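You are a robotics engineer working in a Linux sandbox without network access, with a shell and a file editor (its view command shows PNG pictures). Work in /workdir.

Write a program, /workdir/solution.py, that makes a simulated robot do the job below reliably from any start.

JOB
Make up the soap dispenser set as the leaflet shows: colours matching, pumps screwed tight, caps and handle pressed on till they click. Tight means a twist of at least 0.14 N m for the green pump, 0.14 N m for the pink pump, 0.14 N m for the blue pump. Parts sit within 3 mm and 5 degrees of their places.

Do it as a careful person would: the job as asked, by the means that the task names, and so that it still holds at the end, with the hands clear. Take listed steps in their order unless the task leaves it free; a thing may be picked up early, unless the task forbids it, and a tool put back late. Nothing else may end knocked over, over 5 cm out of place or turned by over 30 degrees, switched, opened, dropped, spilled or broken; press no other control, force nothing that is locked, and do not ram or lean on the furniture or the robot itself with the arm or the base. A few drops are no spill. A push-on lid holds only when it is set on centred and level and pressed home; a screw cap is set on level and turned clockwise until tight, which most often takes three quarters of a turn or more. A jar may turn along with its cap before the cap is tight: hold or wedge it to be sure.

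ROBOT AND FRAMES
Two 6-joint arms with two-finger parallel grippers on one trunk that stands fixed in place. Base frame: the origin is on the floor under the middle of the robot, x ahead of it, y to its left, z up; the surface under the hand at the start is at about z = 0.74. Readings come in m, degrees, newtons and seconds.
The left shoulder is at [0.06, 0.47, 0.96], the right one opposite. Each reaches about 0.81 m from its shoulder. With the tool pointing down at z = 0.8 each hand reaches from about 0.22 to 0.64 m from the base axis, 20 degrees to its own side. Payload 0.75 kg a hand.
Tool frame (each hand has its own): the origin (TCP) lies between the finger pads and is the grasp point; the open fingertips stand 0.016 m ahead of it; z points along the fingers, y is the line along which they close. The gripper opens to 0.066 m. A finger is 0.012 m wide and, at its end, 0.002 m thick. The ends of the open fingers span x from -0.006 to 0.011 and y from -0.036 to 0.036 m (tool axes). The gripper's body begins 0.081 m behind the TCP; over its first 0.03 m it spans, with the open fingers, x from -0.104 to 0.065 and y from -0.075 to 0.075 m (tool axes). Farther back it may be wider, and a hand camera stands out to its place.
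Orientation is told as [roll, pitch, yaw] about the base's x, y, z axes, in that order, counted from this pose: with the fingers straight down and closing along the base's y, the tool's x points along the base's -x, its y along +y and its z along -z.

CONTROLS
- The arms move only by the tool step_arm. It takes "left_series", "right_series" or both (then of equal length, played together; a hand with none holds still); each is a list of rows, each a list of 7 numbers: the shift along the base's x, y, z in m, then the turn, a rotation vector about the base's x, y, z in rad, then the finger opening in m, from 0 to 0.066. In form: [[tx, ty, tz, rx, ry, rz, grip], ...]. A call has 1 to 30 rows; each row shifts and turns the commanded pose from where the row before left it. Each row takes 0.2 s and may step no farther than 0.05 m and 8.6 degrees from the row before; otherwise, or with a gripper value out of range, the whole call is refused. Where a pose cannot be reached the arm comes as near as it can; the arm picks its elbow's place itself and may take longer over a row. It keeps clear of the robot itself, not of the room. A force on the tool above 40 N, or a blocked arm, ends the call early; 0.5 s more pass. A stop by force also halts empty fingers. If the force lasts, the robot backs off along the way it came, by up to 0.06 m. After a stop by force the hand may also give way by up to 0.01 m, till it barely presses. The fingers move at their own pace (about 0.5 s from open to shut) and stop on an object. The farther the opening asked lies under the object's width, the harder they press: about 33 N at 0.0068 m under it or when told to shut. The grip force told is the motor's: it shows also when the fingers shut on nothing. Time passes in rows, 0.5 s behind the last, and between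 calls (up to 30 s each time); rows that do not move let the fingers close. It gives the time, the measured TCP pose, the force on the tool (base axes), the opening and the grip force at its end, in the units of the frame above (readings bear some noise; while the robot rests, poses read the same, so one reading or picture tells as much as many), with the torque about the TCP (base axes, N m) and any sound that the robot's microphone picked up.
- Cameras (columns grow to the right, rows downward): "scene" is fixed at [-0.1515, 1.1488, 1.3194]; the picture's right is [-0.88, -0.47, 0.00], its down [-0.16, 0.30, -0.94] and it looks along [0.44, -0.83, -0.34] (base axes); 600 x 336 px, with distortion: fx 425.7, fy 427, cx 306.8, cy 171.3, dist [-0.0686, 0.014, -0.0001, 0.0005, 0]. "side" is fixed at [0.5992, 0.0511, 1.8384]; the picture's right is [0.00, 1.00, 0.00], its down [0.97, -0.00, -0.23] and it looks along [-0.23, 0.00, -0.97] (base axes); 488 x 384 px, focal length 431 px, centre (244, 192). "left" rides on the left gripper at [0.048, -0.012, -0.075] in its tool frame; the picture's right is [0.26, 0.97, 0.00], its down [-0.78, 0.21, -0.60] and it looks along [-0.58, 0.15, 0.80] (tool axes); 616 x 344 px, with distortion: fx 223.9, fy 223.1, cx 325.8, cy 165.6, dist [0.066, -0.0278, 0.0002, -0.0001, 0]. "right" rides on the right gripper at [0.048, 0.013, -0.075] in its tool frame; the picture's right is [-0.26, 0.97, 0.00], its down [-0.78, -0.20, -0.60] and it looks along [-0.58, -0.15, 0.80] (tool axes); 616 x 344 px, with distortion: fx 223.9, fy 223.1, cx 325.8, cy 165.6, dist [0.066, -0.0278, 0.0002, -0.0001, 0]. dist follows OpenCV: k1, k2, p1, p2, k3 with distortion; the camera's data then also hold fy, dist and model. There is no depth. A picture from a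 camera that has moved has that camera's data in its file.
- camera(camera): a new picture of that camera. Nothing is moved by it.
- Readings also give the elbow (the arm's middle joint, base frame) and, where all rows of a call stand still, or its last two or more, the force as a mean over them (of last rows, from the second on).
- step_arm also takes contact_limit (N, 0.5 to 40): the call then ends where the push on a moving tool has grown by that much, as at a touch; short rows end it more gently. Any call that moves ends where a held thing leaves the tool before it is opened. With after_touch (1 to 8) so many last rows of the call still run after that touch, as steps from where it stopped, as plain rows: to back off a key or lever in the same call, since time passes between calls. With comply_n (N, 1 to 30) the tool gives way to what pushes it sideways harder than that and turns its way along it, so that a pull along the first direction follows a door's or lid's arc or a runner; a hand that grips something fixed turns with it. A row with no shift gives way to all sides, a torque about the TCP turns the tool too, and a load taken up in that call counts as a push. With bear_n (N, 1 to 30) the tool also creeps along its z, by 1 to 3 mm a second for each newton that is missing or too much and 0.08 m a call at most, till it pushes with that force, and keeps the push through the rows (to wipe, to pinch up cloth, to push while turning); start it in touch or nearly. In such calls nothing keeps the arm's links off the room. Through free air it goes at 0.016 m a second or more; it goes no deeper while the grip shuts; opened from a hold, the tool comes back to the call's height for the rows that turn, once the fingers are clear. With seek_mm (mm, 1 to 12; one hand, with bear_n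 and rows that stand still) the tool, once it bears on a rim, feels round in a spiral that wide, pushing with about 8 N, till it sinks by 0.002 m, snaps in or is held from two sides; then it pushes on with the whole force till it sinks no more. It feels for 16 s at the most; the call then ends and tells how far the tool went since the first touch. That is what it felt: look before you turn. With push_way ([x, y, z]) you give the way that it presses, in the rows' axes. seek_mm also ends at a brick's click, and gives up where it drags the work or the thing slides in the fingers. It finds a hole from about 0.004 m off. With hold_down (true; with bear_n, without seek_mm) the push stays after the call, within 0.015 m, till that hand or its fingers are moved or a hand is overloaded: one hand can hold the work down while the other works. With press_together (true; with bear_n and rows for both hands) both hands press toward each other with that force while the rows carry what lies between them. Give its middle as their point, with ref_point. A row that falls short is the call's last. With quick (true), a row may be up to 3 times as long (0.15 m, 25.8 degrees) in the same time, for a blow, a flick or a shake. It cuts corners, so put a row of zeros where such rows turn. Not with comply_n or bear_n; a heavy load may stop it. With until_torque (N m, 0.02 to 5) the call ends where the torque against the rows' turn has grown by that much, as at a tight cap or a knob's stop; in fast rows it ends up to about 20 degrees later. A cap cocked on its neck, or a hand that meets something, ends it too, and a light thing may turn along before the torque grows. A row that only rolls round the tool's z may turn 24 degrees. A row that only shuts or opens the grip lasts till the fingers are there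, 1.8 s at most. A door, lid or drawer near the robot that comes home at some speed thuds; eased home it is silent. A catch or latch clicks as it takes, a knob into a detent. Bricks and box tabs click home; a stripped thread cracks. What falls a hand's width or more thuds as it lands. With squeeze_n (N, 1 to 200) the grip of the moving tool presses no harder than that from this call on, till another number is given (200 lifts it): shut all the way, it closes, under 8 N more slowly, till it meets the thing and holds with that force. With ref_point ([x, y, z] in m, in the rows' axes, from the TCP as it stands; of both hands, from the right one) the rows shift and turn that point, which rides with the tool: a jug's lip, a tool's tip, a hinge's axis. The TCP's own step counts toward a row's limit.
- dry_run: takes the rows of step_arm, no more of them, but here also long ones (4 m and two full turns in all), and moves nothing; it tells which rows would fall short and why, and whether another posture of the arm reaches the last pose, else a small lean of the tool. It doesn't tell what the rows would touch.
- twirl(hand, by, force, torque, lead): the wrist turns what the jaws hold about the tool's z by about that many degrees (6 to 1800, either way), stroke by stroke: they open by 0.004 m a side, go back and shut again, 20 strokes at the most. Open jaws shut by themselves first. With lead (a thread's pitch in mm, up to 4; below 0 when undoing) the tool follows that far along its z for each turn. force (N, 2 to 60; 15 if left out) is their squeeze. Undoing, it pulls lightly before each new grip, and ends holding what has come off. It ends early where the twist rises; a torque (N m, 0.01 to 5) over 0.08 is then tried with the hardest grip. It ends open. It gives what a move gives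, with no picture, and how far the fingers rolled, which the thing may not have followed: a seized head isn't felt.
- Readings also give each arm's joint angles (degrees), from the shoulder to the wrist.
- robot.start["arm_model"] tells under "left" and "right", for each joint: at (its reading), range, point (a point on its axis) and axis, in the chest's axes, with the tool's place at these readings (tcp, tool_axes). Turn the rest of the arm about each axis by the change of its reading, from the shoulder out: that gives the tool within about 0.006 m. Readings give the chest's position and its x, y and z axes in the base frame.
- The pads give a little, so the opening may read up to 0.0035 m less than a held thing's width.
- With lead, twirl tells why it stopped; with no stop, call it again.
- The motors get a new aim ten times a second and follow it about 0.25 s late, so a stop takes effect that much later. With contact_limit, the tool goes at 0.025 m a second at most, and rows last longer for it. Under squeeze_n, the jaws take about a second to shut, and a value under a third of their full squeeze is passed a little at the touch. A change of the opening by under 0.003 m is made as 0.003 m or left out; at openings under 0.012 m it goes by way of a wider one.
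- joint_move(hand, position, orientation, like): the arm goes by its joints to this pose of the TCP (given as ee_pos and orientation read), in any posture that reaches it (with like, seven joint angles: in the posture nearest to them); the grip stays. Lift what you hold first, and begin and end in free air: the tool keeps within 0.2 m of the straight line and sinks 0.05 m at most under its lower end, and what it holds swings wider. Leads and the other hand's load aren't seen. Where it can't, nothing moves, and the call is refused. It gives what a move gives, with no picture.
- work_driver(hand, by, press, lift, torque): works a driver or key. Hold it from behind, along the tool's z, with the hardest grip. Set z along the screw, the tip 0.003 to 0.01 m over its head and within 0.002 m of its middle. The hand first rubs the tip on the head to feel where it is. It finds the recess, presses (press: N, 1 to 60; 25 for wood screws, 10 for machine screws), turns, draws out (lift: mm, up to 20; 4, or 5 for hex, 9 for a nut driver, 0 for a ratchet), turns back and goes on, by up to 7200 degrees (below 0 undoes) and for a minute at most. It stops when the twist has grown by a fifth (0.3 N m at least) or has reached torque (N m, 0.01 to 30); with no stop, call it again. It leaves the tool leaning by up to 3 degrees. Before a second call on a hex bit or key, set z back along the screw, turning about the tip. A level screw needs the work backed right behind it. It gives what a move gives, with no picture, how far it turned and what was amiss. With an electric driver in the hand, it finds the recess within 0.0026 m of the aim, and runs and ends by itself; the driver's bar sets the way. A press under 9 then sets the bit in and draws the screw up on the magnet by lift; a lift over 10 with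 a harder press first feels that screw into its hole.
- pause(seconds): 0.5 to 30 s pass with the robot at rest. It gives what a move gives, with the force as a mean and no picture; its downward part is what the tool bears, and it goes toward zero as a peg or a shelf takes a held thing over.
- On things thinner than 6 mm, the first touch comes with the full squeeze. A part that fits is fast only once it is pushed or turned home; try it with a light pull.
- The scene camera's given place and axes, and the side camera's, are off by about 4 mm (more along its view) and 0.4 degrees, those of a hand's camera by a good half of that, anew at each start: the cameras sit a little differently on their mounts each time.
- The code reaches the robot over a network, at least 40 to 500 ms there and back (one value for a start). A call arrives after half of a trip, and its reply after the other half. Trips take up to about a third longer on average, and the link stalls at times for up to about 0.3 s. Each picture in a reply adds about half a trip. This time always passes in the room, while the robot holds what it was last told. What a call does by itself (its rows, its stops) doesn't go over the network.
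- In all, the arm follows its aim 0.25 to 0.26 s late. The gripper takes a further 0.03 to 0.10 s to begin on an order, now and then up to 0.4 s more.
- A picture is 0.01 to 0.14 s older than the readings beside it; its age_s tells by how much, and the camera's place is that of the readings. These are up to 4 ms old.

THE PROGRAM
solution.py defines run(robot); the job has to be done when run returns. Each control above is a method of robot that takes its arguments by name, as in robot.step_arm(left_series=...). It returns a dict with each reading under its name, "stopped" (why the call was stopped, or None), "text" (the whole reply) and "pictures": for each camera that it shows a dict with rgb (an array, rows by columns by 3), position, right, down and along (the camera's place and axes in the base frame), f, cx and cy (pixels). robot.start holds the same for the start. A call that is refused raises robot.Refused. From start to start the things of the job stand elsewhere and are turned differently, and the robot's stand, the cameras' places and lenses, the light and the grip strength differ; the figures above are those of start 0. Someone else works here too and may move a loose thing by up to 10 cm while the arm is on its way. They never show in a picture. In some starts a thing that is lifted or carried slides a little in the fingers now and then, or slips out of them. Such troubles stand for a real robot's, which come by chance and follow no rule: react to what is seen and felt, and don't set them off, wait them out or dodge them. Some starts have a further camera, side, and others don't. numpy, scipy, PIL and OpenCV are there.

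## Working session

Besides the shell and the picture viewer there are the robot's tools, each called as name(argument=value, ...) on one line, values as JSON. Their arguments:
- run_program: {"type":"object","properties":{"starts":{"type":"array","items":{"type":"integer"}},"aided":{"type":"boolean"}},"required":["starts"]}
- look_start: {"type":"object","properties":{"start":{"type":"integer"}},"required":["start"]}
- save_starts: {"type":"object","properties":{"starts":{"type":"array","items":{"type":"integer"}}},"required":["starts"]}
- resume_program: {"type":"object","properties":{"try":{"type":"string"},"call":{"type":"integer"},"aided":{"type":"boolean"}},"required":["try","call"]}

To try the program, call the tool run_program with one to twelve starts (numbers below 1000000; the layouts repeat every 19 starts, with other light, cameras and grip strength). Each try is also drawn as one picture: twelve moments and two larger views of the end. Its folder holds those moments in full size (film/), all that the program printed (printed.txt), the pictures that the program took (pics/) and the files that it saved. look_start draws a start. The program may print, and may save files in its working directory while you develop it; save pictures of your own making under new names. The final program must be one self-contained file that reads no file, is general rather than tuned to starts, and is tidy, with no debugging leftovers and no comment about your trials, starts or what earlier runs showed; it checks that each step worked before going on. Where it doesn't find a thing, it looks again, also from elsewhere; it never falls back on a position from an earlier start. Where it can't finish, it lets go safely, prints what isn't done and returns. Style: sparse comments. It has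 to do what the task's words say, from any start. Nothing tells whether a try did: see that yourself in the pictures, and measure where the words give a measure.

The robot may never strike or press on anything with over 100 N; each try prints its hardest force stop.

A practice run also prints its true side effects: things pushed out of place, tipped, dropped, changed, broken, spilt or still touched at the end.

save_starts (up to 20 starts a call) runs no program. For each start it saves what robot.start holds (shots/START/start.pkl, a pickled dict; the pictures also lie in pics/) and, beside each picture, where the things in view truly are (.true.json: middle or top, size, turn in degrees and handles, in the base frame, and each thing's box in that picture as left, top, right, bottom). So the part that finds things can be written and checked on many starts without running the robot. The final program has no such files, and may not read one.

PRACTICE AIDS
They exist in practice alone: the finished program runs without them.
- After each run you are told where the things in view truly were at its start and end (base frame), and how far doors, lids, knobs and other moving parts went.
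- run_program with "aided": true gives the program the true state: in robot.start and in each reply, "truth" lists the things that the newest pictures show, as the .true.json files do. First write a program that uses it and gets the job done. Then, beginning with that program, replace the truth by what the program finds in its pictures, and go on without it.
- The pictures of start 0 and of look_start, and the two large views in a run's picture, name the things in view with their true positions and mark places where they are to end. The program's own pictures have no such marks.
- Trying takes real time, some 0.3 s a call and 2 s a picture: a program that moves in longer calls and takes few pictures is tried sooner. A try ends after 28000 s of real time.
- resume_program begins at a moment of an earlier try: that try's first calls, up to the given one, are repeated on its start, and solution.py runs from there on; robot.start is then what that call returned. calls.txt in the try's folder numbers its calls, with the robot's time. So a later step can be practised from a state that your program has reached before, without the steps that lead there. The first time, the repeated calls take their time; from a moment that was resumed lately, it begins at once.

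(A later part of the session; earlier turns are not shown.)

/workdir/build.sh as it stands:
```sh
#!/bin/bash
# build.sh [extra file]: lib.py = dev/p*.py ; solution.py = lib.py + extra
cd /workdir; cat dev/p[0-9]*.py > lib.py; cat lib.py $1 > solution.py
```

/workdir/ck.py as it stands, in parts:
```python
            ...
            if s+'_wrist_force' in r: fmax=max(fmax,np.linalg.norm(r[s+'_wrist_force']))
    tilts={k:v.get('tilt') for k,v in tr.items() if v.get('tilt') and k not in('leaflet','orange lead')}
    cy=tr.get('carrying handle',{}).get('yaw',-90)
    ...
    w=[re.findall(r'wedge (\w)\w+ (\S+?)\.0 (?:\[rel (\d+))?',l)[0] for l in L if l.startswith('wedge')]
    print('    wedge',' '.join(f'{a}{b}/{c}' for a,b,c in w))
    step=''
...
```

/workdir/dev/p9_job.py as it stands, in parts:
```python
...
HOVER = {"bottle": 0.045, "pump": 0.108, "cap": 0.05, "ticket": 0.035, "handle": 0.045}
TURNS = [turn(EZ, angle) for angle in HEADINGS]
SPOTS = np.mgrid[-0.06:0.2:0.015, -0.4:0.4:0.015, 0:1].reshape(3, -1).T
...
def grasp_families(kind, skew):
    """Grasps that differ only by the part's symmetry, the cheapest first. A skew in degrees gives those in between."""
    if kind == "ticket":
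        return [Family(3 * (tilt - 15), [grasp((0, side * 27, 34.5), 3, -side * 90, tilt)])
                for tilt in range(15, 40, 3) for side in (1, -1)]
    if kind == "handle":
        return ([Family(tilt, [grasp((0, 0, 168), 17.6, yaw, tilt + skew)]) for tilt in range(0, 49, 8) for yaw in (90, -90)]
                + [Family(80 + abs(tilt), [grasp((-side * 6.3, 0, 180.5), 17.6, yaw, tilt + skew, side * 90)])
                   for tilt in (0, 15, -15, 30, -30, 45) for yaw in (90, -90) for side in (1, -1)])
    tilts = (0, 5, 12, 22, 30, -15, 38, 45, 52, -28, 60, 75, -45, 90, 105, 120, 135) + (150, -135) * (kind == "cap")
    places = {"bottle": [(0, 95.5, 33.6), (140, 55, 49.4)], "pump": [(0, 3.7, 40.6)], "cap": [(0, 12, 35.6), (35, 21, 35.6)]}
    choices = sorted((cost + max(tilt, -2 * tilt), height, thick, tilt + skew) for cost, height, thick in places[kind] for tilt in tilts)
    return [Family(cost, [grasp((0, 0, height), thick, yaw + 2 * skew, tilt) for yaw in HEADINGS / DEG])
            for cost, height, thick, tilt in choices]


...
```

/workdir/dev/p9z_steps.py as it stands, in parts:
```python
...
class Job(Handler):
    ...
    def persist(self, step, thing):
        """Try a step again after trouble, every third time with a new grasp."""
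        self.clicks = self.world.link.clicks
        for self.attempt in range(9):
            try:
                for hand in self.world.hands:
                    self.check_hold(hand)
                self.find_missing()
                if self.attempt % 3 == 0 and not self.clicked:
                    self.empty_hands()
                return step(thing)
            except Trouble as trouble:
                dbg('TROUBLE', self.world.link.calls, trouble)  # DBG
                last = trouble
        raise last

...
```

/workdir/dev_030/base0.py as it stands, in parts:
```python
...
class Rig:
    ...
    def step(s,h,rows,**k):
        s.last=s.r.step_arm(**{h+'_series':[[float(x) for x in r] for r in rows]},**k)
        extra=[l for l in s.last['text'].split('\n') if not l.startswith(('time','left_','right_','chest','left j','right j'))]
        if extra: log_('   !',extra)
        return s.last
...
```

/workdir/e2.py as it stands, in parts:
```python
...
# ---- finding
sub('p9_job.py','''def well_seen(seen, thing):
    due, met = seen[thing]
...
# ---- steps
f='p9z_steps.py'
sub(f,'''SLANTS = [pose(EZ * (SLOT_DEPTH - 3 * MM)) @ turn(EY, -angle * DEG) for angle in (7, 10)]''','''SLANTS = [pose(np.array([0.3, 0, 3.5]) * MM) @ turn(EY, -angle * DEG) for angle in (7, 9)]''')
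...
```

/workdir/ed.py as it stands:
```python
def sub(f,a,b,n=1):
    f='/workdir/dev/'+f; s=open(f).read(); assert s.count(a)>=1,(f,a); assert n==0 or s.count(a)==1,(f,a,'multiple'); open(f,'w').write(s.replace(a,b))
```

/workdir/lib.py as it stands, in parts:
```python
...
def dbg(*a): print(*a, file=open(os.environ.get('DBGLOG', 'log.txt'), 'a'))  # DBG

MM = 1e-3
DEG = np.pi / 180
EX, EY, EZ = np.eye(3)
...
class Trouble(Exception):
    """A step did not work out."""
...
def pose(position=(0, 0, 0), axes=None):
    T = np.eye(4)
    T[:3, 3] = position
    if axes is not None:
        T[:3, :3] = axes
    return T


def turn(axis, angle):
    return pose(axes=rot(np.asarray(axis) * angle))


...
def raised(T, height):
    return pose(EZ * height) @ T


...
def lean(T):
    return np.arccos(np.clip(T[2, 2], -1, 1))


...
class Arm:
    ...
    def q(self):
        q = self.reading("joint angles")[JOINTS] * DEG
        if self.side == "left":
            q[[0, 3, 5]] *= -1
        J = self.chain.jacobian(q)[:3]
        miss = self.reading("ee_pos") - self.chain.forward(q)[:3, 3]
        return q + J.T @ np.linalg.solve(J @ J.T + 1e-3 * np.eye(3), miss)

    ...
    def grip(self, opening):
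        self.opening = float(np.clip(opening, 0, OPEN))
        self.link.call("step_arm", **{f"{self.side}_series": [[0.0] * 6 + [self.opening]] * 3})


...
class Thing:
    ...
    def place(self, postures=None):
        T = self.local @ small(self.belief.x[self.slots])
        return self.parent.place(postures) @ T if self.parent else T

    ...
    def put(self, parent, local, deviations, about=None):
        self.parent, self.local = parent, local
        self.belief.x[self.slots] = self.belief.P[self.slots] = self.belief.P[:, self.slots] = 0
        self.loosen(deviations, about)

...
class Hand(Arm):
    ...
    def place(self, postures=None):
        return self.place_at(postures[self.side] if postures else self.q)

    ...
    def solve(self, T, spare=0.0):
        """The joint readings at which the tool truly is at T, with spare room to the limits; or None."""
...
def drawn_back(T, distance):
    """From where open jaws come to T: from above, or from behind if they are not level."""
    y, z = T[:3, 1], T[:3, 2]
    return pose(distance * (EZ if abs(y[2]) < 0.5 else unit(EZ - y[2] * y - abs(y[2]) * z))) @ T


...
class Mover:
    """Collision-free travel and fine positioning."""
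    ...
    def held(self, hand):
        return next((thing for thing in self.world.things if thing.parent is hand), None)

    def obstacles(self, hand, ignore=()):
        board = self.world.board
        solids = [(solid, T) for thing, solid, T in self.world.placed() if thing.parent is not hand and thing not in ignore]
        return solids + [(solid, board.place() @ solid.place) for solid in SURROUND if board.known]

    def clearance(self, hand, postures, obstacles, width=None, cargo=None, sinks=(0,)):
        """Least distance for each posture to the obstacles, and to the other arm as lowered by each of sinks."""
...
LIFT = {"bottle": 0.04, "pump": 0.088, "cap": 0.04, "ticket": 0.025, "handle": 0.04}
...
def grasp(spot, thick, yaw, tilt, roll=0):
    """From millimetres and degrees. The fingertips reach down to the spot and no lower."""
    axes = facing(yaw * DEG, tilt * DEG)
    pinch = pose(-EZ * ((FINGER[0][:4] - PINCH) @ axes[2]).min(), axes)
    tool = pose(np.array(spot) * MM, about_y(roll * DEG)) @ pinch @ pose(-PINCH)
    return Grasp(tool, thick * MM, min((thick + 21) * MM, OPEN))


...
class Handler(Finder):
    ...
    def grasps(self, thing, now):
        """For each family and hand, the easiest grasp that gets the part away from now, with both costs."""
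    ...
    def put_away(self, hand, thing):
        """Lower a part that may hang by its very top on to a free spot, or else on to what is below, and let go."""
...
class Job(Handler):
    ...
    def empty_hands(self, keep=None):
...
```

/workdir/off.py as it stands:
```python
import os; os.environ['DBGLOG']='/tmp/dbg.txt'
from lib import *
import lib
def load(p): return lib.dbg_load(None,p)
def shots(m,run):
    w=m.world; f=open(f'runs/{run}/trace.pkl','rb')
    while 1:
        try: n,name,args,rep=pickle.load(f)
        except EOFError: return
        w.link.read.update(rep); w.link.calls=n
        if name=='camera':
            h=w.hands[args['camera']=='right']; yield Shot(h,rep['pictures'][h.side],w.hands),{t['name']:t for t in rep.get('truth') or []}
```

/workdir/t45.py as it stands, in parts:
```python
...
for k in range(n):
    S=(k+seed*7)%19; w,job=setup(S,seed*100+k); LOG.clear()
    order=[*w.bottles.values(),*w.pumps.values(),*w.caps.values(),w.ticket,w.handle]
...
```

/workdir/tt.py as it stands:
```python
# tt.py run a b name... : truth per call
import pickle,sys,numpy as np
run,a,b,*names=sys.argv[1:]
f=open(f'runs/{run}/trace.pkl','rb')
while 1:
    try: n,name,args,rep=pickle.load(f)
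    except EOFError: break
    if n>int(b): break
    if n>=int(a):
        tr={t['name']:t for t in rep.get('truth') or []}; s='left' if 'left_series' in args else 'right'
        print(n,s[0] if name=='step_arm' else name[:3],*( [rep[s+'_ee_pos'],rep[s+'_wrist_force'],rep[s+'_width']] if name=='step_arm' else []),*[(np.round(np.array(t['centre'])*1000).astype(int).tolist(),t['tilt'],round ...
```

```bash
cd /workdir; cat > dev/x3.py <<'E'


_line, TODO = Mover.line, {'green pump': 15, 'green cap': 25, 'handle': 15, 'pink bottle': 'away', 'pink pump': 'down', 'pink cap': 'away',
                           'blue cap': 'down', 'ticket': 'down', 'blue bottle': 'down'}
def line(self, hand, T, *a, **k):
    thing = self.held(hand)
    if sys._getframe(1).f_code.co_name != 'pick' or thing.name not in TODO:
        return _line(self, hand, T, *a, **k)
    how = TODO.pop(thing.name); dbg('TEST', thing.name, how)
    if isinstance(how, int):
        _line(self, hand, raised(hand.place(), how * MM)); hand.grip(hand.width + 0.012); _line(self, hand, T); hand.grip(0)
        return True
    _line(self, hand, T)
    self.put_away(hand, thing) if how == 'away' else self.empty_hands()
    raise Trouble('test')
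Mover.line = line
E
./build.sh dev/x3.py
```

```text
(no output)
```

run_program(starts=[74,76,77,82], aided=true)

```text
start 74: the program ran to its end; ended at 1345 s after 518 calls; force stops 0; side effects: none; picture: runs/031_start74/film.png
truly, at the start (base frame, m): green bottle middle [0.486, 0.362, 0.802], turned -86.0 degrees; pink bottle middle [0.494, 0.264, 0.802], turned -97.0 degrees; blue bottle middle [0.41, 0.249, 0.802], turned -6.0 degrees; price ticket middle [0.56, 0.1, 0.77], turned -90.0 degrees; green pump middle [0.52, -0.12, 0.823], turned -90.0 degrees; green cap middle [0.346, -0.326, 0.767], turned 176.0 degrees; pink pump middle [0.52, -0.195, 0.823], turned -90.0 degrees; pink cap middle [0.635, -0.166, 0.767], turned -29.0 degrees; blue pump middle [0.52, -0.27, 0.823], turned -90.0 degrees; blue cap middle [0.442, -0.18, 0.767], turned -114.0 degrees; carrying handle middle [0.555, 0.35, 0.843], turned -90.0 degrees; bottle carrier middle [0.404, 0.08, 0.766], turned -90.0 degrees; pump board middle [0.485, 0.08, 0.788], turned -90.0 degrees
truly, at the end (base frame, m): green bottle middle [0.408, 0.139, 0.808], turned -92.0 degrees; pink bottle middle [0.409, 0.082, 0.808], turned -88.0 degrees; blue bottle middle [0.411, 0.023, 0.808], turned -87.0 degrees; price ticket middle [0.56, 0.1, 0.77], turned -90.0 degrees; green pump middle [0.408, 0.139, 0.834], turned -22.0 degrees; green cap middle [0.408, 0.139, 0.884], turned -63.0 degrees; pink pump middle [0.409, 0.082, 0.834], turned -73.0 degrees; pink cap middle [0.62, -0.094, 0.767], turned -39.0 degrees; blue pump middle [0.411, 0.023, 0.834], turned -137.0 degrees; blue cap middle [0.442, -0.18, 0.767], turned -114.0 degrees; carrying handle middle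 [0.555, 0.35, 0.843], turned -90.0 degrees
Stopped: no hand can bring the pink cap to its place. Not done: pink cap, blue cap, ticket, handle.

start 76: the program ran to its end; ended at 1634 s after 702 calls; force stops 0; side effects: none; picture: runs/031_start76/film.png
truly, at the start (base frame, m): green bottle middle [0.32, 0.263, 0.802], turned -115.0 degrees; pink bottle middle [0.45, 0.435, 0.802], turned 109.0 degrees; blue bottle middle [0.443, 0.292, 0.802], turned 110.0 degrees; price ticket middle [0.51, 0.1, 0.77], turned -90.0 degrees; green pump middle [0.47, -0.12, 0.823], turned -90.0 degrees; green cap middle [0.533, -0.325, 0.767], turned -88.0 degrees; pink pump middle [0.47, -0.195, 0.823], turned -90.0 degrees; pink cap middle [0.365, -0.062, 0.767], turned 178.0 degrees; blue pump middle [0.47, -0.27, 0.823], turned -90.0 degrees; blue cap middle [0.535, -0.109, 0.767], turned 144.0 degrees; carrying handle middle [0.505, 0.35, 0.843], turned -90.0 degrees; bottle carrier middle [0.354, 0.08, 0.766], turned -90.0 degrees; pump board middle [0.435, 0.08, 0.788], turned -90.0 degrees
truly, at the end (base frame, m): green bottle middle [0.36, 0.137, 0.808], turned -87.0 degrees; pink bottle middle [0.359, 0.079, 0.808], turned -91.0 degrees; blue bottle middle [0.359, 0.02, 0.808], turned -90.0 degrees; price ticket middle [0.321, 0.079, 0.776], turned -91.0 degrees; green pump middle [0.36, 0.137, 0.834], turned 12.0 degrees; green cap middle [0.36, 0.137, 0.884], turned -142.0 degrees; pink pump middle [0.359, 0.079, 0.834], turned 177.0 degrees; pink cap middle [0.359, 0.079, 0.884], turned -168.0 degrees; blue pump middle [0.359, 0.02, 0.834], turned 136.0 degrees; blue cap middle [0.359, 0.02, 0.884], turned -136.0 degrees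; carrying handle middle [0.359, 0.079, 0.85], turned 89.0 degrees
The set is made up.

start 77: the program ran to its end; ended at 3202 s after 1077 calls; force stops 0; side effects: none; picture: runs/031_start77/film.png
truly, at the start (base frame, m): green bottle middle [0.492, 0.031, 0.802], turned 68.0 degrees; pink bottle middle [0.32, 0.145, 0.802], turned 23.0 degrees; blue bottle middle [0.435, 0.323, 0.802], turned 153.0 degrees; price ticket middle [0.51, -0.05, 0.77], turned -90.0 degrees; green pump middle [0.47, -0.27, 0.823], turned -90.0 degrees; green cap middle [0.301, -0.262, 0.767], turned 100.0 degrees; pink pump middle [0.47, -0.345, 0.823], turned -90.0 degrees; pink cap middle [0.378, -0.448, 0.767], turned 143.0 degrees; blue pump middle [0.47, -0.42, 0.823], turned -90.0 degrees; blue cap middle [0.572, -0.27, 0.767], turned -100.0 degrees; carrying handle middle [0.505, 0.2, 0.843], turned -90.0 degrees; bottle carrier middle [0.354, -0.07, 0.766], turned -90.0 degrees; pump board middle [0.435, -0.07, 0.788], turned -90.0 degrees
truly, at the end (base frame, m): green bottle middle [0.361, -0.013, 0.808], turned -91.0 degrees; pink bottle middle [0.36, -0.072, 0.808], turned -91.0 degrees; blue bottle middle [0.359, -0.13, 0.808], turned -89.0 degrees; price ticket middle [0.279, 0.098, 0.75], turned -89.0 degrees; green pump middle [0.361, -0.013, 0.834], turned -75.0 degrees; green cap middle [0.361, -0.013, 0.884], turned 82.0 degrees; pink pump middle [0.36, -0.072, 0.834], turned -114.0 degrees; pink cap middle [0.36, -0.072, 0.884], turned 154.0 degrees; blue pump middle [0.359, -0.13, 0.834], turned 125.0 degrees; blue cap middle [0.359, -0.13, 0.884], turned -69.0 degrees; carrying handle middle [0.505, 0.2, 0.843], turned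 -90.0 degrees; orange lead middle [0.54, 0.574, 0.743]
Stopped: the ticket was not found. Not done: ticket, handle.

start 82: the program ran to its end; ended at 2921 s after 836 calls; force stops 0; side effects: none; picture: runs/031_start82/film.png
truly, at the start (base frame, m): green bottle middle [0.477, 0.054, 0.802], turned -68.0 degrees; pink bottle middle [0.627, 0.063, 0.802], turned 104.0 degrees; blue bottle middle [0.384, 0.304, 0.802], turned -34.0 degrees; price ticket middle [0.56, -0.1, 0.77], turned -90.0 degrees; green pump middle [0.52, -0.32, 0.823], turned -90.0 degrees; green cap middle [0.511, -0.094, 0.767], turned -153.0 degrees; pink pump middle [0.52, -0.395, 0.823], turned -90.0 degrees; pink cap middle [0.617, -0.468, 0.767], turned 77.0 degrees; blue pump middle [0.52, -0.47, 0.823], turned -90.0 degrees; blue cap middle [0.556, -0.229, 0.767], turned -3.0 degrees; carrying handle middle [0.555, 0.15, 0.843], turned -90.0 degrees; bottle carrier middle [0.404, -0.12, 0.766], turned -90.0 degrees; pump board middle [0.485, -0.12, 0.788], turned -90.0 degrees
truly, at the end (base frame, m): green bottle middle [0.406, -0.059, 0.808], turned -93.0 degrees; pink bottle middle [0.403, -0.118, 0.808], turned -94.0 degrees; blue bottle middle [0.401, -0.176, 0.808], turned -94.0 degrees; price ticket middle [0.484, -0.002, 0.75], turned -88.0 degrees; green pump middle [0.406, -0.059, 0.834], turned -106.0 degrees; green cap middle [0.406, -0.059, 0.884], turned -167.0 degrees; pink pump middle [0.403, -0.118, 0.834], turned 115.0 degrees; pink cap middle [0.403, -0.118, 0.884], turned 55.0 degrees; blue pump middle [0.401, -0.176, 0.834], turned -40.0 degrees; blue cap middle [0.401, -0.176, 0.884], turned -7.0 degrees; carrying handle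 middle [0.409, 0.141, 0.755], turned 90.0 degrees
Stopped: the ticket was not found. Not done: ticket, handle.
```

```bash
cd /workdir; for s in 74 76 77 82; do echo "== $s"; grep -h "^TEST\|^TROUBLE\|^MISSING\|^CHECKPOINT\|^plan\|stopped" runs/031_start$s/log.txt | grep -v "TROUBLE.*test$" | sed 's/ time.*//' | uniq -c | cut -c6-100 | tr '\n' ';' | fold -w 4000; echo; done
```

```text
== 74
 1 CHECKPOINT green bottle 14; 1 plan green bottle 3 left tilt 0 ; 1 CHECKPOINT pink bottle 38; 1 plan pink bottle 4 left tilt 0 ; 1 TEST pink bottle away; 1    ! 50 ["stopped in row 7 (left hand): the force on the tool changed by as much as was aske; 1 plan pink bottle 33 left tilt 25 ; 1 CHECKPOINT blue bottle 82; 1 plan blue bottle 14 left tilt 5 ; 1 TEST blue bottle down; 1 plan blue bottle 13 left tilt 3 ; 1 CHECKPOINT green pump 130; 1 plan green pump 74 right tilt 45 ; 1 TEST green pump 15; 1 TROUBLE 145 the green pump slipped out of the hand; 1 plan green pump 75 right tilt 41 ; 1 CHECKPOINT pink pump 259; 1 plan pink pump 55 right tilt 30 ; 1 TEST pink pump down; 1 plan pink pump 54 right tilt 33 ; 1 CHECKPOINT blue pump 361; 1 plan blue pump 40 right tilt 22 ; 1 CHECKPOINT green cap 458; 1 plan green cap 67 right tilt 45 ; 1 TEST green cap 25; 1 TROUBLE 470 the green cap slipped out of the hand; 1 plan green cap 60 right tilt 41 ; 1 plan green cap 61 right tilt 41 ; 1 CHECKPOINT pink cap 512; 1 plan pink cap 92 right tilt 30 ; 1 MISSING pink cap; 9 TROUBLE 516 no hand can bring the pink cap to its place;
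== 76
 1 CHECKPOINT green bottle 14; 1 plan green bottle 3 left tilt 0 ; 1 CHECKPOINT pink bottle 35; 1 plan pink bottle 4 left tilt 0 ; 1 TEST pink bottle away; 1 plan pink bottle 18 left tilt 15 ; 1 plan pink bottle 29 right tilt 25 ; 1 CHECKPOINT blue bottle 77; 1 plan blue bottle 6 left tilt 0 ; 1 TEST blue bottle down; 1 plan blue bottle 6 left tilt 3 ; 1 CHECKPOINT green pump 117; 1 plan green pump 66 right tilt 38 ; 1 TEST green pump 15; 1 TROUBLE 130 the green pump slipped out of the hand; 1 plan green pump 82 right tilt 33 ; 1 plan green pump 61 right tilt 41 ; 1 TROUBLE 157 out of the right hand's reach; 1 CHECKPOINT pink pump 241; 1 plan pink pump 46 right tilt 30 ; 1 TEST pink pump down; 1 plan pink pump 48 right tilt 25 ; 1 CHECKPOINT blue pump 360; 1 plan blue pump 31 right tilt 12 ; 1 CHECKPOINT green cap 448; 1 plan green cap 51 right tilt 38 ; 1 TEST green cap 25; 1 TROUBLE 460 the green cap slipped out of the hand; 1 plan green cap 49 right tilt 33 ; 1 CHECKPOINT pink cap 493; 1 plan pink cap 29 right tilt 22 ; 1 TEST pink cap away; 1 plan pink cap 12 left tilt 8 ; 1 CHECKPOINT blue cap 538; 1 plan blue cap 40 right tilt 5 ; 1 TEST blue cap down; 1 plan blue cap 13 left tilt 8 ; 1 CHECKPOINT ticket 589; 1 plan ticket 35 left tilt 15 ; 1 TEST ticket down; 1 plan ticket 37 left tilt 15 ; 1 CHECKPOINT handle 632; 1 plan handle 6 left tilt 0 ; 1 TEST handle 15; 1 TROUBLE 645 the handle slipped out of the hand; 1 plan handle 8 left tilt 3 ;
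== 77
 1 CHECKPOINT green bottle 14; 1 plan green bottle 29 left tilt 22 ; 1 CHECKPOINT pink bottle 35; 1 plan pink bottle 28 left tilt 22 ; 1 TEST pink bottle away; 1 plan pink bottle 26 right tilt 15 ; 1 CHECKPOINT blue bottle 77; 1 plan blue bottle 45 left tilt 30 ; 1 TEST blue bottle down; 1 plan blue bottle 25 right tilt 15 ; 1 CHECKPOINT green pump 118; 1 plan green pump 25 right tilt 5 ; 1 TEST green pump 15; 1 TROUBLE 129 the green pump slipped out of the hand; 1 plan green pump 26 right tilt 3 ; 1 CHECKPOINT pink pump 256; 1 plan pink pump 16 right tilt 0 ; 1 TEST pink pump down; 1 plan pink pump 17 right tilt 3 ; 1 CHECKPOINT blue pump 359; 1 plan blue pump 15 right tilt 0 ; 1 CHECKPOINT green cap 441; 1 plan green cap 7 right tilt 5 ; 1 TEST green cap 25; 1 TROUBLE 454 the green cap slipped out of the hand; 1 plan green cap 7 right tilt 3 ; 1 CHECKPOINT pink cap 489; 2 plan pink cap 1 right tilt 0 ; 1 TEST pink cap away; 1 plan pink cap 19 right tilt 15 ; 1 CHECKPOINT blue cap 539; 1 plan blue cap 1 right tilt 0 ; 1 TEST blue cap down; 1 plan blue cap 2 right tilt 3 ; 1 CHECKPOINT ticket 583; 1 plan ticket 32 right tilt 15 ; 1 TEST ticket down; 1 plan ticket 41 right tilt 15 ; 1 plan ticket 38 right tilt 15 ; 1 plan ticket 36 right tilt 15 ; 1 TROUBLE 683 the ticket was not found; 1 plan ticket 43 right tilt 18 ; 1 plan ticket 47 right tilt 15 ; 1 plan ticket 44 left tilt 15 ; 1 TROUBLE 769 the ticket was not found; 1 plan ticket 53 right tilt 18 ; 1 plan ticket 46 left tilt 15 ; 1 plan ticket 43 right tilt 18 ; 1 TROUBLE 857 the ticket was not found; 1 TROUBLE 880 the ticket was not found; 1 plan ticket 51 right tilt 18 ; 1 TROUBLE 929 the ticket was not found; 1 plan ticket 58 right tilt 15 ; 1 TROUBLE 964 the ticket was not found; 1 plan ticket 58 left tilt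 18 ; 1 plan ticket 55 left tilt 18 ; 1 plan ticket 45 right tilt 15 ; 1 TROUBLE 1054 the ticket was not found; 1 TROUBLE 1075 the ticket was not found;
== 82
 1 CHECKPOINT green bottle 15; 1 plan green bottle 34 left tilt 30 ; 1 CHECKPOINT pink bottle 35; 1 plan handle 188 left tilt 90 ; 1 plan handle 148 left tilt 90 ; 1 plan handle 188 left tilt 90 ; 1 TEST handle 15; 1 plan pink bottle 53 left tilt 45 ; 1 TEST pink bottle away; 1 plan pink bottle 37 right tilt 33 ; 1 CHECKPOINT blue bottle 103; 1 plan blue bottle 82 left tilt 52 ; 1 TEST blue bottle down; 1 plan blue bottle 32 right tilt 25 ; 1 CHECKPOINT green pump 145; 1 plan green pump 19 right tilt 5 ; 1 TEST green pump 15; 1 TROUBLE 156 the green pump slipped out of the hand; 1 plan green pump 17 right tilt 3 ; 1 CHECKPOINT pink pump 249; 1 plan pink pump 16 right tilt 0 ; 1 TEST pink pump down; 1 MISSING blue pump; 1 plan pink pump 22 right tilt 3 ; 1 TROUBLE 342 the pink pump is not tight; 1 CHECKPOINT blue pump 415; 1 plan blue pump 44 right tilt 0 ; 1 CHECKPOINT green cap 501; 2 plan green cap 10 right tilt 5 ; 1 TEST green cap 25; 1 TROUBLE 514 the green cap slipped out of the hand; 1 plan green cap 8 right tilt 8 ; 1 plan green cap 9 right tilt 3 ; 1 CHECKPOINT pink cap 544; 1 plan pink cap 1 right tilt 0 ; 1 TEST pink cap away; 1 plan pink cap 29 right tilt 15 ; 1 CHECKPOINT blue cap 591; 1 plan blue cap 2 right tilt 0 ; 1 TEST blue cap down; 1 plan blue cap 3 right tilt 3 ; 1 CHECKPOINT ticket 634; 1 plan ticket 33 right tilt 15 ; 1 TEST ticket down; 1    ! 644 ["stopped in row 4 (right hand): the force on the tool changed by as much as was as; 1 TROUBLE 669 the ticket was not found; 1 TROUBLE 693 the ticket was not found; 1 TROUBLE 718 the ticket was not found; 1 TROUBLE 739 the ticket was not found; 1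 TROUBLE 767 the ticket was not found; 1 TROUBLE 789 the ticket was not found; 1 TROUBLE 811 the ticket was not found; 1 TROUBLE 834 the ticket was not found;
```

```bash
cd /workdir; ./build.sh; cat > t44.py <<'E'
from off import *
job=load('031_start74/ck_512.pkl'); w=job.world; cap=w.caps['pink']
cap.put(w.board,pose((.21,-.174,0)),np.zeros(6))
now=cap.place(); itself=[(s,now@s.place) for s in cap.solids]
for h,yaws in ((w.hands[1],np.arange(0,100,7)),(w.hands[0],np.arange(-90,10,7))):
 around=job.obstacles(h,[cap])
 for height in (21,):
  print('h',height,''.join('%7d'%y for y in yaws))
  for tilt in range(18,100,5):
    row=[]
    for yaw in yaws:
        grip=grasp((0,0,height),35.6,yaw,tilt)
        T=now@grip.tool; S=drawn_back(T,LIFT['cap'])
        qs=[h.solve(T+s*(S-T)) for s in (1,1/3,0)]
        row.append('      .' if any(q is None for q in qs) else '%4d/%2d'%(job.clearance(h,qs,around,grip.wide,sinks=()).min()/MM,(min(q[2] for q in qs)-h.chain.crook)/DEG))
    if set(''.join(row))-set(' .'): print('%4d'%tilt,''.join(row))
for job.attempt in range(4):
  print([(round(g[1]),g[2].side[0],round(180-lean(g[3].tool)/DEG)) for g in job.grasps(cap,now)])
E
python3 t44.py
```

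```text
h 21       0      7     14     21     28     35     42     49     56     63     70     77     84     91     98
  28       . -10/18 -10/23 -10/27 -10/28 -10/29 -10/28 -10/25  -8/21      .      .      .      .      .      .
  33  -17/24 -17/30 -17/35 -17/37 -17/39 -17/39 -17/38 -17/36 -16/33  -8/28  -1/20      .      .      .      .
  38  -25/33 -25/39 -25/43 -25/45 -25/47 -25/47 -25/46 -25/44 -20/41 -11/37  -3/30      .      .      .      .
  43  -21/40 -21/45 -21/49 -21/52 -21/53 -21/54 -21/53 -21/51 -21/47 -13/43  -6/37  -6/28      .      .      .
  48  -21/44 -21/50 -21/54 -21/57 -21/58 -21/58 -21/58 -21/56 -21/52 -14/48  -8/41  -8/33      .      .      .
  53  -20/48 -20/54 -15/58 -15/60      .      . -15/61 -15/59 -15/56 -15/51 -15/45 -15/36      .      .      .
  58  -25/51 -25/56 -25/61 -25/64 -25/65      . -25/65 -25/62 -25/59 -22/54 -22/47 -22/39      .      .      .
  63  -36/53 -36/58 -36/63 -36/66 -36/67      . -36/67 -36/65 -36/61 -31/56 -22/49 -22/40      .      .      .
  68  -40/54 -41/60 -44/64 -48/67 -48/69      . -48/68 -48/66 -48/62 -37/57 -29/50 -26/41      .      .      .
  73  -36/54 -37/60 -40/65 -45/68 -47/70      . -47/69 -49/67 -49/63 -49/57 -40/50      .      .      .      .
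  78  -32/54 -33/60 -35/65 -39/68 -40/70      . -44/69 -47/66 -47/63 -47/57 -45/50      .      .      .      .
  83  -31/52 -32/59 -35/64 -40/67 -46/69      . -46/68 -46/66 -46/62 -41/56      .      .      .      .      .
  88       . -30/57 -33/62 -44/65 -44/67      . -40/66 -41/64 -43/60      .      .      .      .      .      .
  93       .      .      . -48/63 -45/65      . -35/64      .      .      .      .      .      .      .      .
h 21     -90    -83    -76    -69    -62    -55    -48    -41    -34    -27    -20    -13     -6      1      8
[]
[]
[]
[]
```

```bash
cd /workdir && sed -n '/TEST ticket/,/TROUBLE 683/p' runs/031_start77/log.txt | grep -v "^fit\|truth carrier\|^search" | cut -c1-140 | head -48; python3 tt.py 031_start77 592 625 ticket | cut -c1-130; sed -n '/TEST ticket/,/TROUBLE 669/p' runs/031_start82/log.txt | grep -v "^fit\|truth carrier\|^search" | cut -c1-140 | head -8
```

```text
TEST ticket down
travel left 1 27 [ 300.  500. 1100.] [ 1.32 -2.21  0.34  0.45  0.26 -0.03]
travel right 3 21 [301.45  68.38 822.91] [-1.46 -1.61 -2.97  0.03 -0.06  0.28]
TROUBLE 597 test
travel left 1 16 [ 348.68  247.01 1050.59] [-0.46  1.91 -0.76  0.2   0.17  0.37]
travel right 3 40 [ 300. -500. 1100.] [-0.6  -0.89 -4.72  0.34  0.36 -0.17]
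travel left 1 19 [ 269.43  119.29 1077.46] [-0.22  0.64 -1.01  0.09  0.33 -0.28]
  truth ticket true [-81. 168.   1.] tilt 90 yaw -89.0 est-true [14.8  0.5 18.3] lean 8.1
plan ticket 41 right tilt 15 
travel left 1 25 [ 300.  500. 1100.] [-1.18 -0.83 -0.43  0.14 -0.18  0.08]
travel right 3 41 [291.3   66.59 825.  ] [-0.66  0.06  0.58  0.22  0.07  0.37]
  truth ticket true [-81. 168.   1.] tilt 90 yaw -89.0 est-true [10.3 -1.5 18.3] lean 8.1
   settle [-4.  -2.1 -9.6 -0.2 -0.1 -0.8]
   settle [-0.5  1.1 -1.4  0.2  0.1 -0.1]
   settle [ -0.5   1.1 -17.4   0.2   0.1  -0.1]
   settle [ 0.   0.8 -2.7  0.1 -0.1  0.1]
   settle [ 0.1  1.   1.4  0.3 -0.1  0.1]
gripped ticket 0.0 26.2 [ 0.69 -0.47 -1.87  0.04 -0.2  -0.27]
travel left 1 17 [ 225.39  418.87 1008.44] [ 1.57 -0.47  0.33 -0.17  0.39  0.29]
travel left 1 32 [ 242.73  189.38 1127.12] [ 0.79  0.55  1.41 -0.03  0.12 -0.32]
travel right 3 38 [ 300. -500. 1100.] [-0.56  0.13 -4.85  0.25  0.36  0.23]
travel left 1 12 [ 299.55  170.64 1048.86] [-0.03  0.67 -0.04 -0.06  0.19  0.07]
travel right 1 18 [ 292.75 -245.46 1008.75] [ 1.24 -1.51 -1.41 -0.19  0.19 -0.03]
travel left 1 28 [ 204.67  -26.16 1051.34] [ 0.71  0.16 -0.6   0.45  0.12  0.01]
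  truth ticket true [-81. 168.   1.] tilt 90 yaw -89.0 est-true [ 5.8 -5.7 18.3] lean 8.1
plan ticket 38 right tilt 15 
travel left 1 36 [ 300.  500. 1100.] [-1.19 -0.31 -0.43 -0.09 -0.04  0.43]
travel right 3 28 [282.67  60.16 824.99] [ 1.6  -0.34  1.03  0.31  0.08 -0.24]
  truth ticket true [-81. 168.   1.] tilt 90 yaw -89.0 est-true [ 8.7 -8.8 18.3] lean 8.1
   settle [  0.8  -2.7 -11.6  -0.3  -0.1  -0.7]
   settle [-1.  -1.8 -5.7 -0.   0.2 -0.2]
   settle [-0.5 -1.2 -2.1  0.3 -0.  -0. ]
   settle [ -0.5  -1.2 -18.1   0.3  -0.   -0. ]
   settle [-1.1  1.7 -1.8  0.3  0.2  0.3]
   settle [ 1.5  0.4  1.   0.1 -0.4 -0.1]
   settle [ 0.3  1.   2.1  0.2 -0.1  0. ]
   settle [-0.7  0.5 -0.   0.5  0.   0.1]
gripped ticket 0.0 25.3 [ 0.37  1.01  0.34  0.05  0.2  -0.3 ]
travel left 1 19 [ 277.57  260.3  1035.65] [1.44 0.71 0.77 0.21 0.02 0.21]
travel left 1 15 [ 312.01  330.88 1018.49] [-1.02 -0.95  0.02  0.08  0.19  0.  ]
travel right 2 45 [ 430.18 -798.71 1068.47] [-0.74  0.98 -2.84 -0.21  0.41  0.34]
travel left 1 30 [ 174.14   78.17 1027.85] [ 1.76 -0.79  1.31  0.33 -0.36 -0.37]
  truth ticket true [-81. 168.   1.] tilt 90 yaw -89.0 est-true [-1.3 -0.2 18.3] lean 8.1
plan ticket 36 right tilt 15 
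travel left 1 31 [ 300.  500. 1100.] [ 0.05 -0.43 -1.27  0.25 -0.02  0.32]
travel right 3 55 [275.05  65.79 824.95] [-0.88  0.08 -2.15 -0.28 -0.05  0.35]
  truth ticket true [-81. 168.   1.] tilt 90 yaw -89.0 est-true [ 4.8 -2.5 18.3] lean 8.1
   settle [ 7.1 -2.4 -9.8  0.3  0.1  0. ]
592 l [0.2945, 0.5044, 1.1005] [0.3, -0.2, -2.3] 0.0655 ([509, -47, 801], 9, -89) 
593 r [0.2995, 0.0626, 0.8177] [1.5, 0.9, 1.5] 0.002 ([299, 98, 789], 9, -89) 
594 r [0.2993, 0.0627, 0.7991] [1.4, 0.6, 3.9] 0.002 ([299, 98, 770], 9, -89) 
595 r [0.2992, 0.0628, 0.799] [-1.3, -3.0, 5.9] 0.002 ([299, 98, 770], 9, -89) 
596 r [0.2985, 0.0613, 0.7956] [-1.5, -4.2, 2.1] 0.0257 ([293, 98, 768], 27, -89) 
597 r [0.2973, 0.0618, 0.8359] [0.2, 0.7, -2.5] 0.0257 ([279, 98, 750], 90, -89) 
598 l [0.3455, 0.256, 1.0452] [-4.1, 2.5, -1.8] 0.0655 ([279, 98, 750], 90, -89) 
599 cam ([279, 98, 750], 90, -89) 
600 r [0.3174, -0.4774, 1.1413] [3.2, 0.6, 3.4] 0.0257 ([279, 98, 750], 90, -89) 
601 r [0.2954, -0.4956, 1.0933] [3.2, -0.8, 2.8] 0.0257 ([279, 98, 750], 90, -89) 
602 l [0.2718, 0.1269, 1.0771] [-2.3, 5.6, -3.2] 0.0655 ([279, 98, 750], 90, -89) 
603 cam ([279, 98, 750], 90, -89) 
604 l [0.292, 0.5057, 1.0997] [3.2, -0.6, 2.6] 0.0655 ([279, 98, 750], 90, -89) 
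605 r [0.3456, 0.0169, 0.9342] [-2.4, -4.4, -0.3] 0.0257 ([279, 98, 750], 90, -89) 
606 r [0.2911, 0.0617, 0.8227] [0.2, 2.1, 1.6] 0.0257 ([279, 98, 750], 90, -89) 
607 cam ([279, 98, 750], 90, -89) 
608 r [0.2877, 0.0584, 0.8145] [1.2, 1.7, 1.7] 0.0257 ([279, 98, 750], 90, -89) 
609 r [0.2873, 0.0587, 0.7999] [-0.4, -0.4, 1.3] 0.0257 ([279, 98, 750], 90, -89) 
610 r [0.2873, 0.0585, 0.7958] [-0.4, -1.4, 1.9] 0.0257 ([279, 98, 750], 90, -89) 
611 r [0.2881, 0.0589, 0.7953] [-0.2, 0.7, 1.8] 0.0 ([279, 98, 750], 90, -89) 
612 r [0.2871, 0.059, 0.795] [-0.6, -1.3, 1.7] 0.0242 ([279, 98, 750], 90, -89) 
613 r [0.2872, 0.06, 0.8365] [0.2, -0.1, -3.1] 0.0242 ([279, 98, 750], 90, -89) 
614 l [0.2162, 0.4239, 1.0018] [1.5, -1.6, 2.2] 0.0655 ([279, 98, 750], 90, -89) 
615 cam ([279, 98, 750], 90, -89) 
616 l [0.2478, 0.1984, 1.1307] [-1.5, 4.9, -5.0] 0.0655 ([279, 98, 750], 90, -89) 
617 l [0.2469, 0.197, 1.1311] [-2.1, 4.8, -3.2] 0.0655 ([279, 98, 750], 90, -89) 
618 cam ([279, 98, 750], 90, -89) 
619 r [0.3048, -0.4796, 1.1189] [3.8, 0.2, 2.5] 0.0242 ([279, 98, 750], 90, -89) 
620 r [0.2954, -0.4946, 1.0932] [0.9, 0.8, 2.8] 0.0242 ([279, 98, 750], 90, -89) 
621 l [0.2994, 0.1785, 1.0454] [2.8, -3.7, 1.4] 0.0655 ([279, 98, 750], 90, -89) 
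622 cam ([279, 98, 750], 90, -89) 
623 r [0.2894, -0.2471, 1.0059] [0.5, 0.1, 1.8] 0.0659 ([279, 98, 750], 90, -89) 
624 cam ([279, 98, 750], 90, -89) 
625 l [0.2074, -0.0209, 1.0557] [-2.0, 10.1, -4.3] 0.0655 ([279, 98, 750], 90, -89) 
TEST ticket down
travel left 1 27 [ 300.  500. 1100.] [ 0.54  0.57 -0.29 -0.17 -0.17  0.05]
travel right 3 16 [496.78 -49.07 822.  ] [ 5.13  4.22 24.1   1.97 -1.2  -0.26]
   ! 644 ["stopped in row 4 (right hand): the force on the tool changed by as much as was asked; the commanded pose now lies on the row's li
TROUBLE 647 test
travel left 1 20 [ 319.43  158.99 1026.92] [ 3.06  0.22 -0.21 -0.1  -0.03 -0.43]
travel left 1 14 [ 419.25  292.25 1049.88] [ 0.87 -0.76 -0.54 -0.22  0.18 -0.15]
travel right 1 17 [ 349.79 -236.87 1122.93] [-2.1  -0.23 -5.14  0.25  0.31 -0.06]
```

```bash
cd /workdir && grep -B14 -A8 "TROUBLE 157" runs/031_start76/log.txt | grep -v "^fit\|truth carrier\|^search" | cut -c1-140; grep -B1 -A8 "MISSING blue pump" runs/031_start82/log.txt | cut -c1-170; grep "truth blue pump" runs/031_start82/log.txt | head -3
```

```text
   settle [ 9.3 13.8 -9.8 10.3 -6.9  0. ]
   settle [-0.4  0.4 -2.7 -0.   0.   0. ]
   settle [ -0.3   0.4 -63.7  -0.    0.    0. ]
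   settle [  0.3   0.5 -14.    0.    0.1  -0.2]
   settle [-0.1 -0.8 -2.5  0.  -0.2  0. ]
   settle [ 0.8 -0.3  1.1  0.4 -0.4 -0.1]
  truth green pump true [ -2.  58. 120.] tilt 1 yaw -30.0 est-true [-0.1 -0.3 -0.4] lean 1.3
   settle [  0.9   0.  -18.    1.   -1.1  -0.1]
   settle [ 0.4  0.9 -3.9  0.1 -0.6  0.1]
   settle [-0.4  1.2  1.   0.5 -0.2 -0. ]
   settle [ 0.4 -0.5  0.  -0.4 -0.6  0.1]
enter green pump [ 1.07 -0.25 -4.08] [0.4 0.4 2.1]
TROUBLE 157 out of the right hand's reach
travel right 3 24 [361.79 126.45 976.3 ] [ 0.57 -0.3  -1.09 -0.08  0.03 -0.44]
travel left 1 1 [377.26 227.11 971.95] [-0.1  -0.1  -0.   -0.02  0.06 -0.04]
  truth green pump true [  0.  61. 193.] tilt 6 yaw -15.0 est-true [-0.  -0.6 -0.6] lean 6.5
   settle [ -1.8  -9.3 -11.1  -6.3   1.5  -0.3]
   settle [-0.8  0.8 -2.1  0.1 -0.1 -0.1]
   settle [ -0.9   0.7 -63.1   0.1  -0.1  -0.1]
fit 262 ['l', 'r'] boar:173/242 carr:18/18 hand:15/26 pipu:97/137 blpu:5/34 grca:18/20 pica:0/19 blca:2/21
MISSING blue pump
  truth pink pump true [ 111. -199.  183.] tilt 0 yaw -90.0 est-true [ 0.7 -0.7 -0.4] lean 0.8
  truth carrier true [-6. -2. 17.] tilt 0 yaw -90.0 est-true [-0.5 -0.2 -0. ] lean 0.0
   settle [ -1.5  -0.2 -20.6   0.2   0.8   0.5]
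   settle [-0.1 -1.3 -4.2  0.  -0.1  0.1]
   settle [-0.6 -0.5 -1.4  0.  -0.1  0. ]
TROUBLE 268 test
search blue pump [(0.47, 147.0, -547.0, 11.0, 90), (0.46, 144.0, -530.0, 11.0, 90), (0.46, 149.0, -544.0, 11.0, 90)]
fit 268 ['l', 'r'] boar:203/289 carr:18/18 tick:0/18 hand:15/26 pipu:1/86 grca:19/40 pica:6/19 blca:9/64
  truth blue pump true [ 110. -350.   74.] tilt 0 yaw -90.0 est-true [-2.3 -2.2 -3.5] lean 2.5
  truth blue pump true [ 110. -350.   74.] tilt 0 yaw -90.0 est-true [-0.2 -1.  -2.4] lean 1.5
  truth blue pump true [ -4. -60. 194.] tilt 1 yaw -135.0 est-true [-0.3 -0.2 -0.4] lean 1.8
```

```bash
cd /workdir && python3 - <<'E'
from ed import sub
sub('p9z_steps.py','''        """Try a step again after trouble, every third time with a new grasp."""''','''        """Try a step again after trouble; every third time with a new grasp, unless the part would fall flat."""''')
sub('p9z_steps.py','''                    self.empty_hands()
                return step(thing)''','''                    self.empty_hands(self.world.ticket)
                return step(thing)''')
sub('p9_job.py','''    places = {"bottle": [(0, 95.5, 33.6), (140, 55, 49.4)], "pump": [(0, 3.7, 40.6)], "cap": [(0, 12, 35.6), (35, 21, 35.6)]}
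    choices = sorted((cost + max(tilt, -2 * tilt), height, thick, tilt + skew) for cost, height, thick in places[kind] for tilt in tilts)
''','''    choices = sorted((cost + max(tilt, -2 * tilt), height, thick, tilt + skew) for cost, height, thick in HOLDS[kind] for tilt in tilts)
''')
sub('p9_job.py','''TURNS = [turn(EZ''','''# Where a round part may be gripped: the cost, the height and the thickness there (mm).
HOLDS = {"bottle": [(0, 95.5, 33.6), (140, 55, 49.4)],
         "pump": [(0, 3.7, 40.6)],
         "cap": [(0, 12, 35.6), (35, 21, 35.6), (90, 28, 35.6)]}
TURNS = [turn(EZ''')
E
./build.sh; head -20 t41.py t42.py; cat rp.py; sed -i 's/S=(k+seed\*7)%19;/S=int(os.environ.get("S",(k+seed*7)%19));/' t45.py;  export OMP_NUM_THREADS=1; S=17 timeout 400 python3 t45.py cap 1 10 5
```

```text
==> t41.py <==
from rp import *
lib.dbg_fit=lambda *a:None
orig=World.fit
def fit(w,shots,*a):
    r=orig(w,shots,*a)
    if w.ticket.parent in w.hands and not a and not hasattr(w,'done'):
        w.done=1
        for s in shots:
            v=s.view; px=np.mgrid[0:616,0:344].reshape(2,-1).T; P=w.placed(s.postures); first,d=cast(P,s.camera[:3,3],v.rays(s.camera,px))
            st=np.array([STUFF[so.stuff] for _,so,_ in P]+[0])[first].reshape(616,344).T
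            hue=cv2.cvtColor(cv2.GaussianBlur(v.rgb,(0,0),.6),cv2.COLOR_RGB2HSV)[...,0]; hue=(hue+60)%360-60
            o=[]
            for k in('ticket','wood'):
                m=cv2.erode(np.uint8((st==STUFF[k])&(v.clear>0)),None)>0
                o+=[k,np.percentile(hue[m],[5,50,75,95,99]).round(),np.percentile(v.saturation[m],[5,50,95]).round(2)]
            print(s.hand is w.ticket.parent,*o)
    return r
World.fit=fit
for s in sys.argv[1:]:
    job=replay('028_start'+s,9,lambda l:0)

==> t42.py <==
from ks import *
for S in (15,9):
  w,job=setup(S)
  for t in w.things[4:]: t.put(*w.seat(t),np.zeros(6))
  seat=w.carrier.place()@w.seat(w.ticket)[1]; h=job.nearest(seat[:3,3]); ob=job.obstacles(h,[w.ticket])
  print(S,h.side)
  for y in (-20,29):
   for slant in (15,20,25,28,31,35):
    o=[]
    for tilt in (0,15,30,45,55,65):
        T=seat@pose(np.array([-1.3,y*h.sign,39])*MM,about_y(-slant*DEG)@facing(-h.sign*90*DEG,tilt*DEG))@pose(-PINCH); q=h.solve(T)
        o.append('%d:%s'%(tilt,'--' if q is None else '%.0f/%.0f'%tuple(job.clearance(h,[q],b,.022,sinks=())[0]/MM for b in ([x for x in ob if x[0] is not PLINTH],[x for x in ob if x[0] is PLINTH]))))
    print(' y',y,'slant',slant,' '.join(o))
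# offline replay of the perception of one step: motion is a no-op, pictures and closings come from the trace
from off import *
import glob
def cks(run): return sorted(int(s.split('_')[-1][:-4]) for s in glob.glob(f'runs/{run}/ck_*.pkl'))
class End(Exception): pass
def replay(run,index,show=print):
    c=cks(run)[index]; job=load(f'{run}/ck_{c}.pkl'); w=job.world; f=open(f'runs/{run}/trace.pkl','rb'); link=w.link
    def until(test):
        while 1:
            try: n,name,args,rep=pickle.load(f)
            except EOFError: raise End
            if n<=c: continue
            link.read.update(rep); link.calls=n
            if name=='camera': link.tr.update({t['name']:t for t in rep.get('truth') or []})
            if test(name,args): return rep
    def shoot(s,h):
        rep=until(lambda n,a:n=='camera')
        if h.side not in rep['pictures']: raise End
        return Shot(h,rep['pictures'][h.side],w.hands)
    def grip(s,o):
        if o==0: until(lambda n,a:len(a.get(s.side+'_series',[]))==3 and not np.any(a[s.side+'_series']))
    World.shoot=shoot; Arm.grip=grip
    for k in 'visit settle line watch travel park withdraw enter lower'.split(): setattr(Job,k,lambda *a,**k:True)
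    Arm.follow=lambda *a,**k:True
    lib.dbg=lambda *a:show(' '.join(map(str,a)))
    return job
17 pink cap [ 178. -289.] [ 0.59 -0.21] attempt 3 []
17 pink cap [ 168. -270.] [ 0.58 -0.19] attempt 3 []
17 pink cap [ 180. -288.] [ 0.59 -0.21] attempt 3 []
17 pink cap [ 174. -230.] [ 0.58 -0.15] attempt 3 []
17 pink cap [ 208. -173.] [ 0.62 -0.09] attempt 0 ['plan pink cap 170 right tilt 22 ']
17 pink cap [ 184. -283.] [ 0.59 -0.2 ] attempt 0 ['plan pink cap 183 right tilt 38 ']
17 pink cap [ 173. -202.] [ 0.58 -0.12] attempt 3 []
17 pink cap [ 221. -153.] [ 0.63 -0.07] attempt 1 ['plan pink cap 197 right tilt 41 ']
17 pink cap [ 191. -182.] [ 0.6 -0.1] attempt 1 ['plan pink cap 171 right tilt 25 ']
17 pink cap [ 212. -195.] [ 0.62 -0.12] attempt 0 ['plan pink cap 165 right tilt 30 ']
17 pink cap [ 176. -214.] [ 0.59 -0.13] attempt 3 []
17 pink cap [ 177. -333.] [ 0.59 -0.25] attempt 0 ['plan pink cap 132 right tilt 30 ']
17 pink cap [ 168. -290.] [ 0.58 -0.21] attempt 3 []
17 pink cap [ 213. -180.] [ 0.62 -0.1 ] attempt 0 ['plan pink cap 160 right tilt 38 ']
17 pink cap [ 171. -188.] [ 0.58 -0.11] attempt 3 []
17 pink cap [ 165. -281.] [ 0.58 -0.2 ] attempt 3 []
17 pink cap [ 216. -151.] [ 0.63 -0.07] attempt 3 []
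17 pink cap [ 233. -163.] [ 0.64 -0.08] attempt 0 ['plan pink cap 160 right tilt 38 ']
90 none 10 >110 18
```

```bash
cd /workdir; python3 - <<'E'
s=open('ck.py').read()
s=s.replace("""for a,b,c in w))""","""for a,b,c in w),'| final',[round((tr[c+' pump']['yaw']-tr[c+' bottle']['yaw'])%360) for c in('green','pink','blue')])""").replace("and k not in('leaflet','orange lead')","and k not in('leaflet','orange lead') and 'plug' not in k")
s=s.replace("    step=''\n","    step=''; L=[l for l,p in zip(L,['']+L) if l!=p]\n")
open('ck.py','w').write(s)
E
./build.sh
```

```text
(no output)
```

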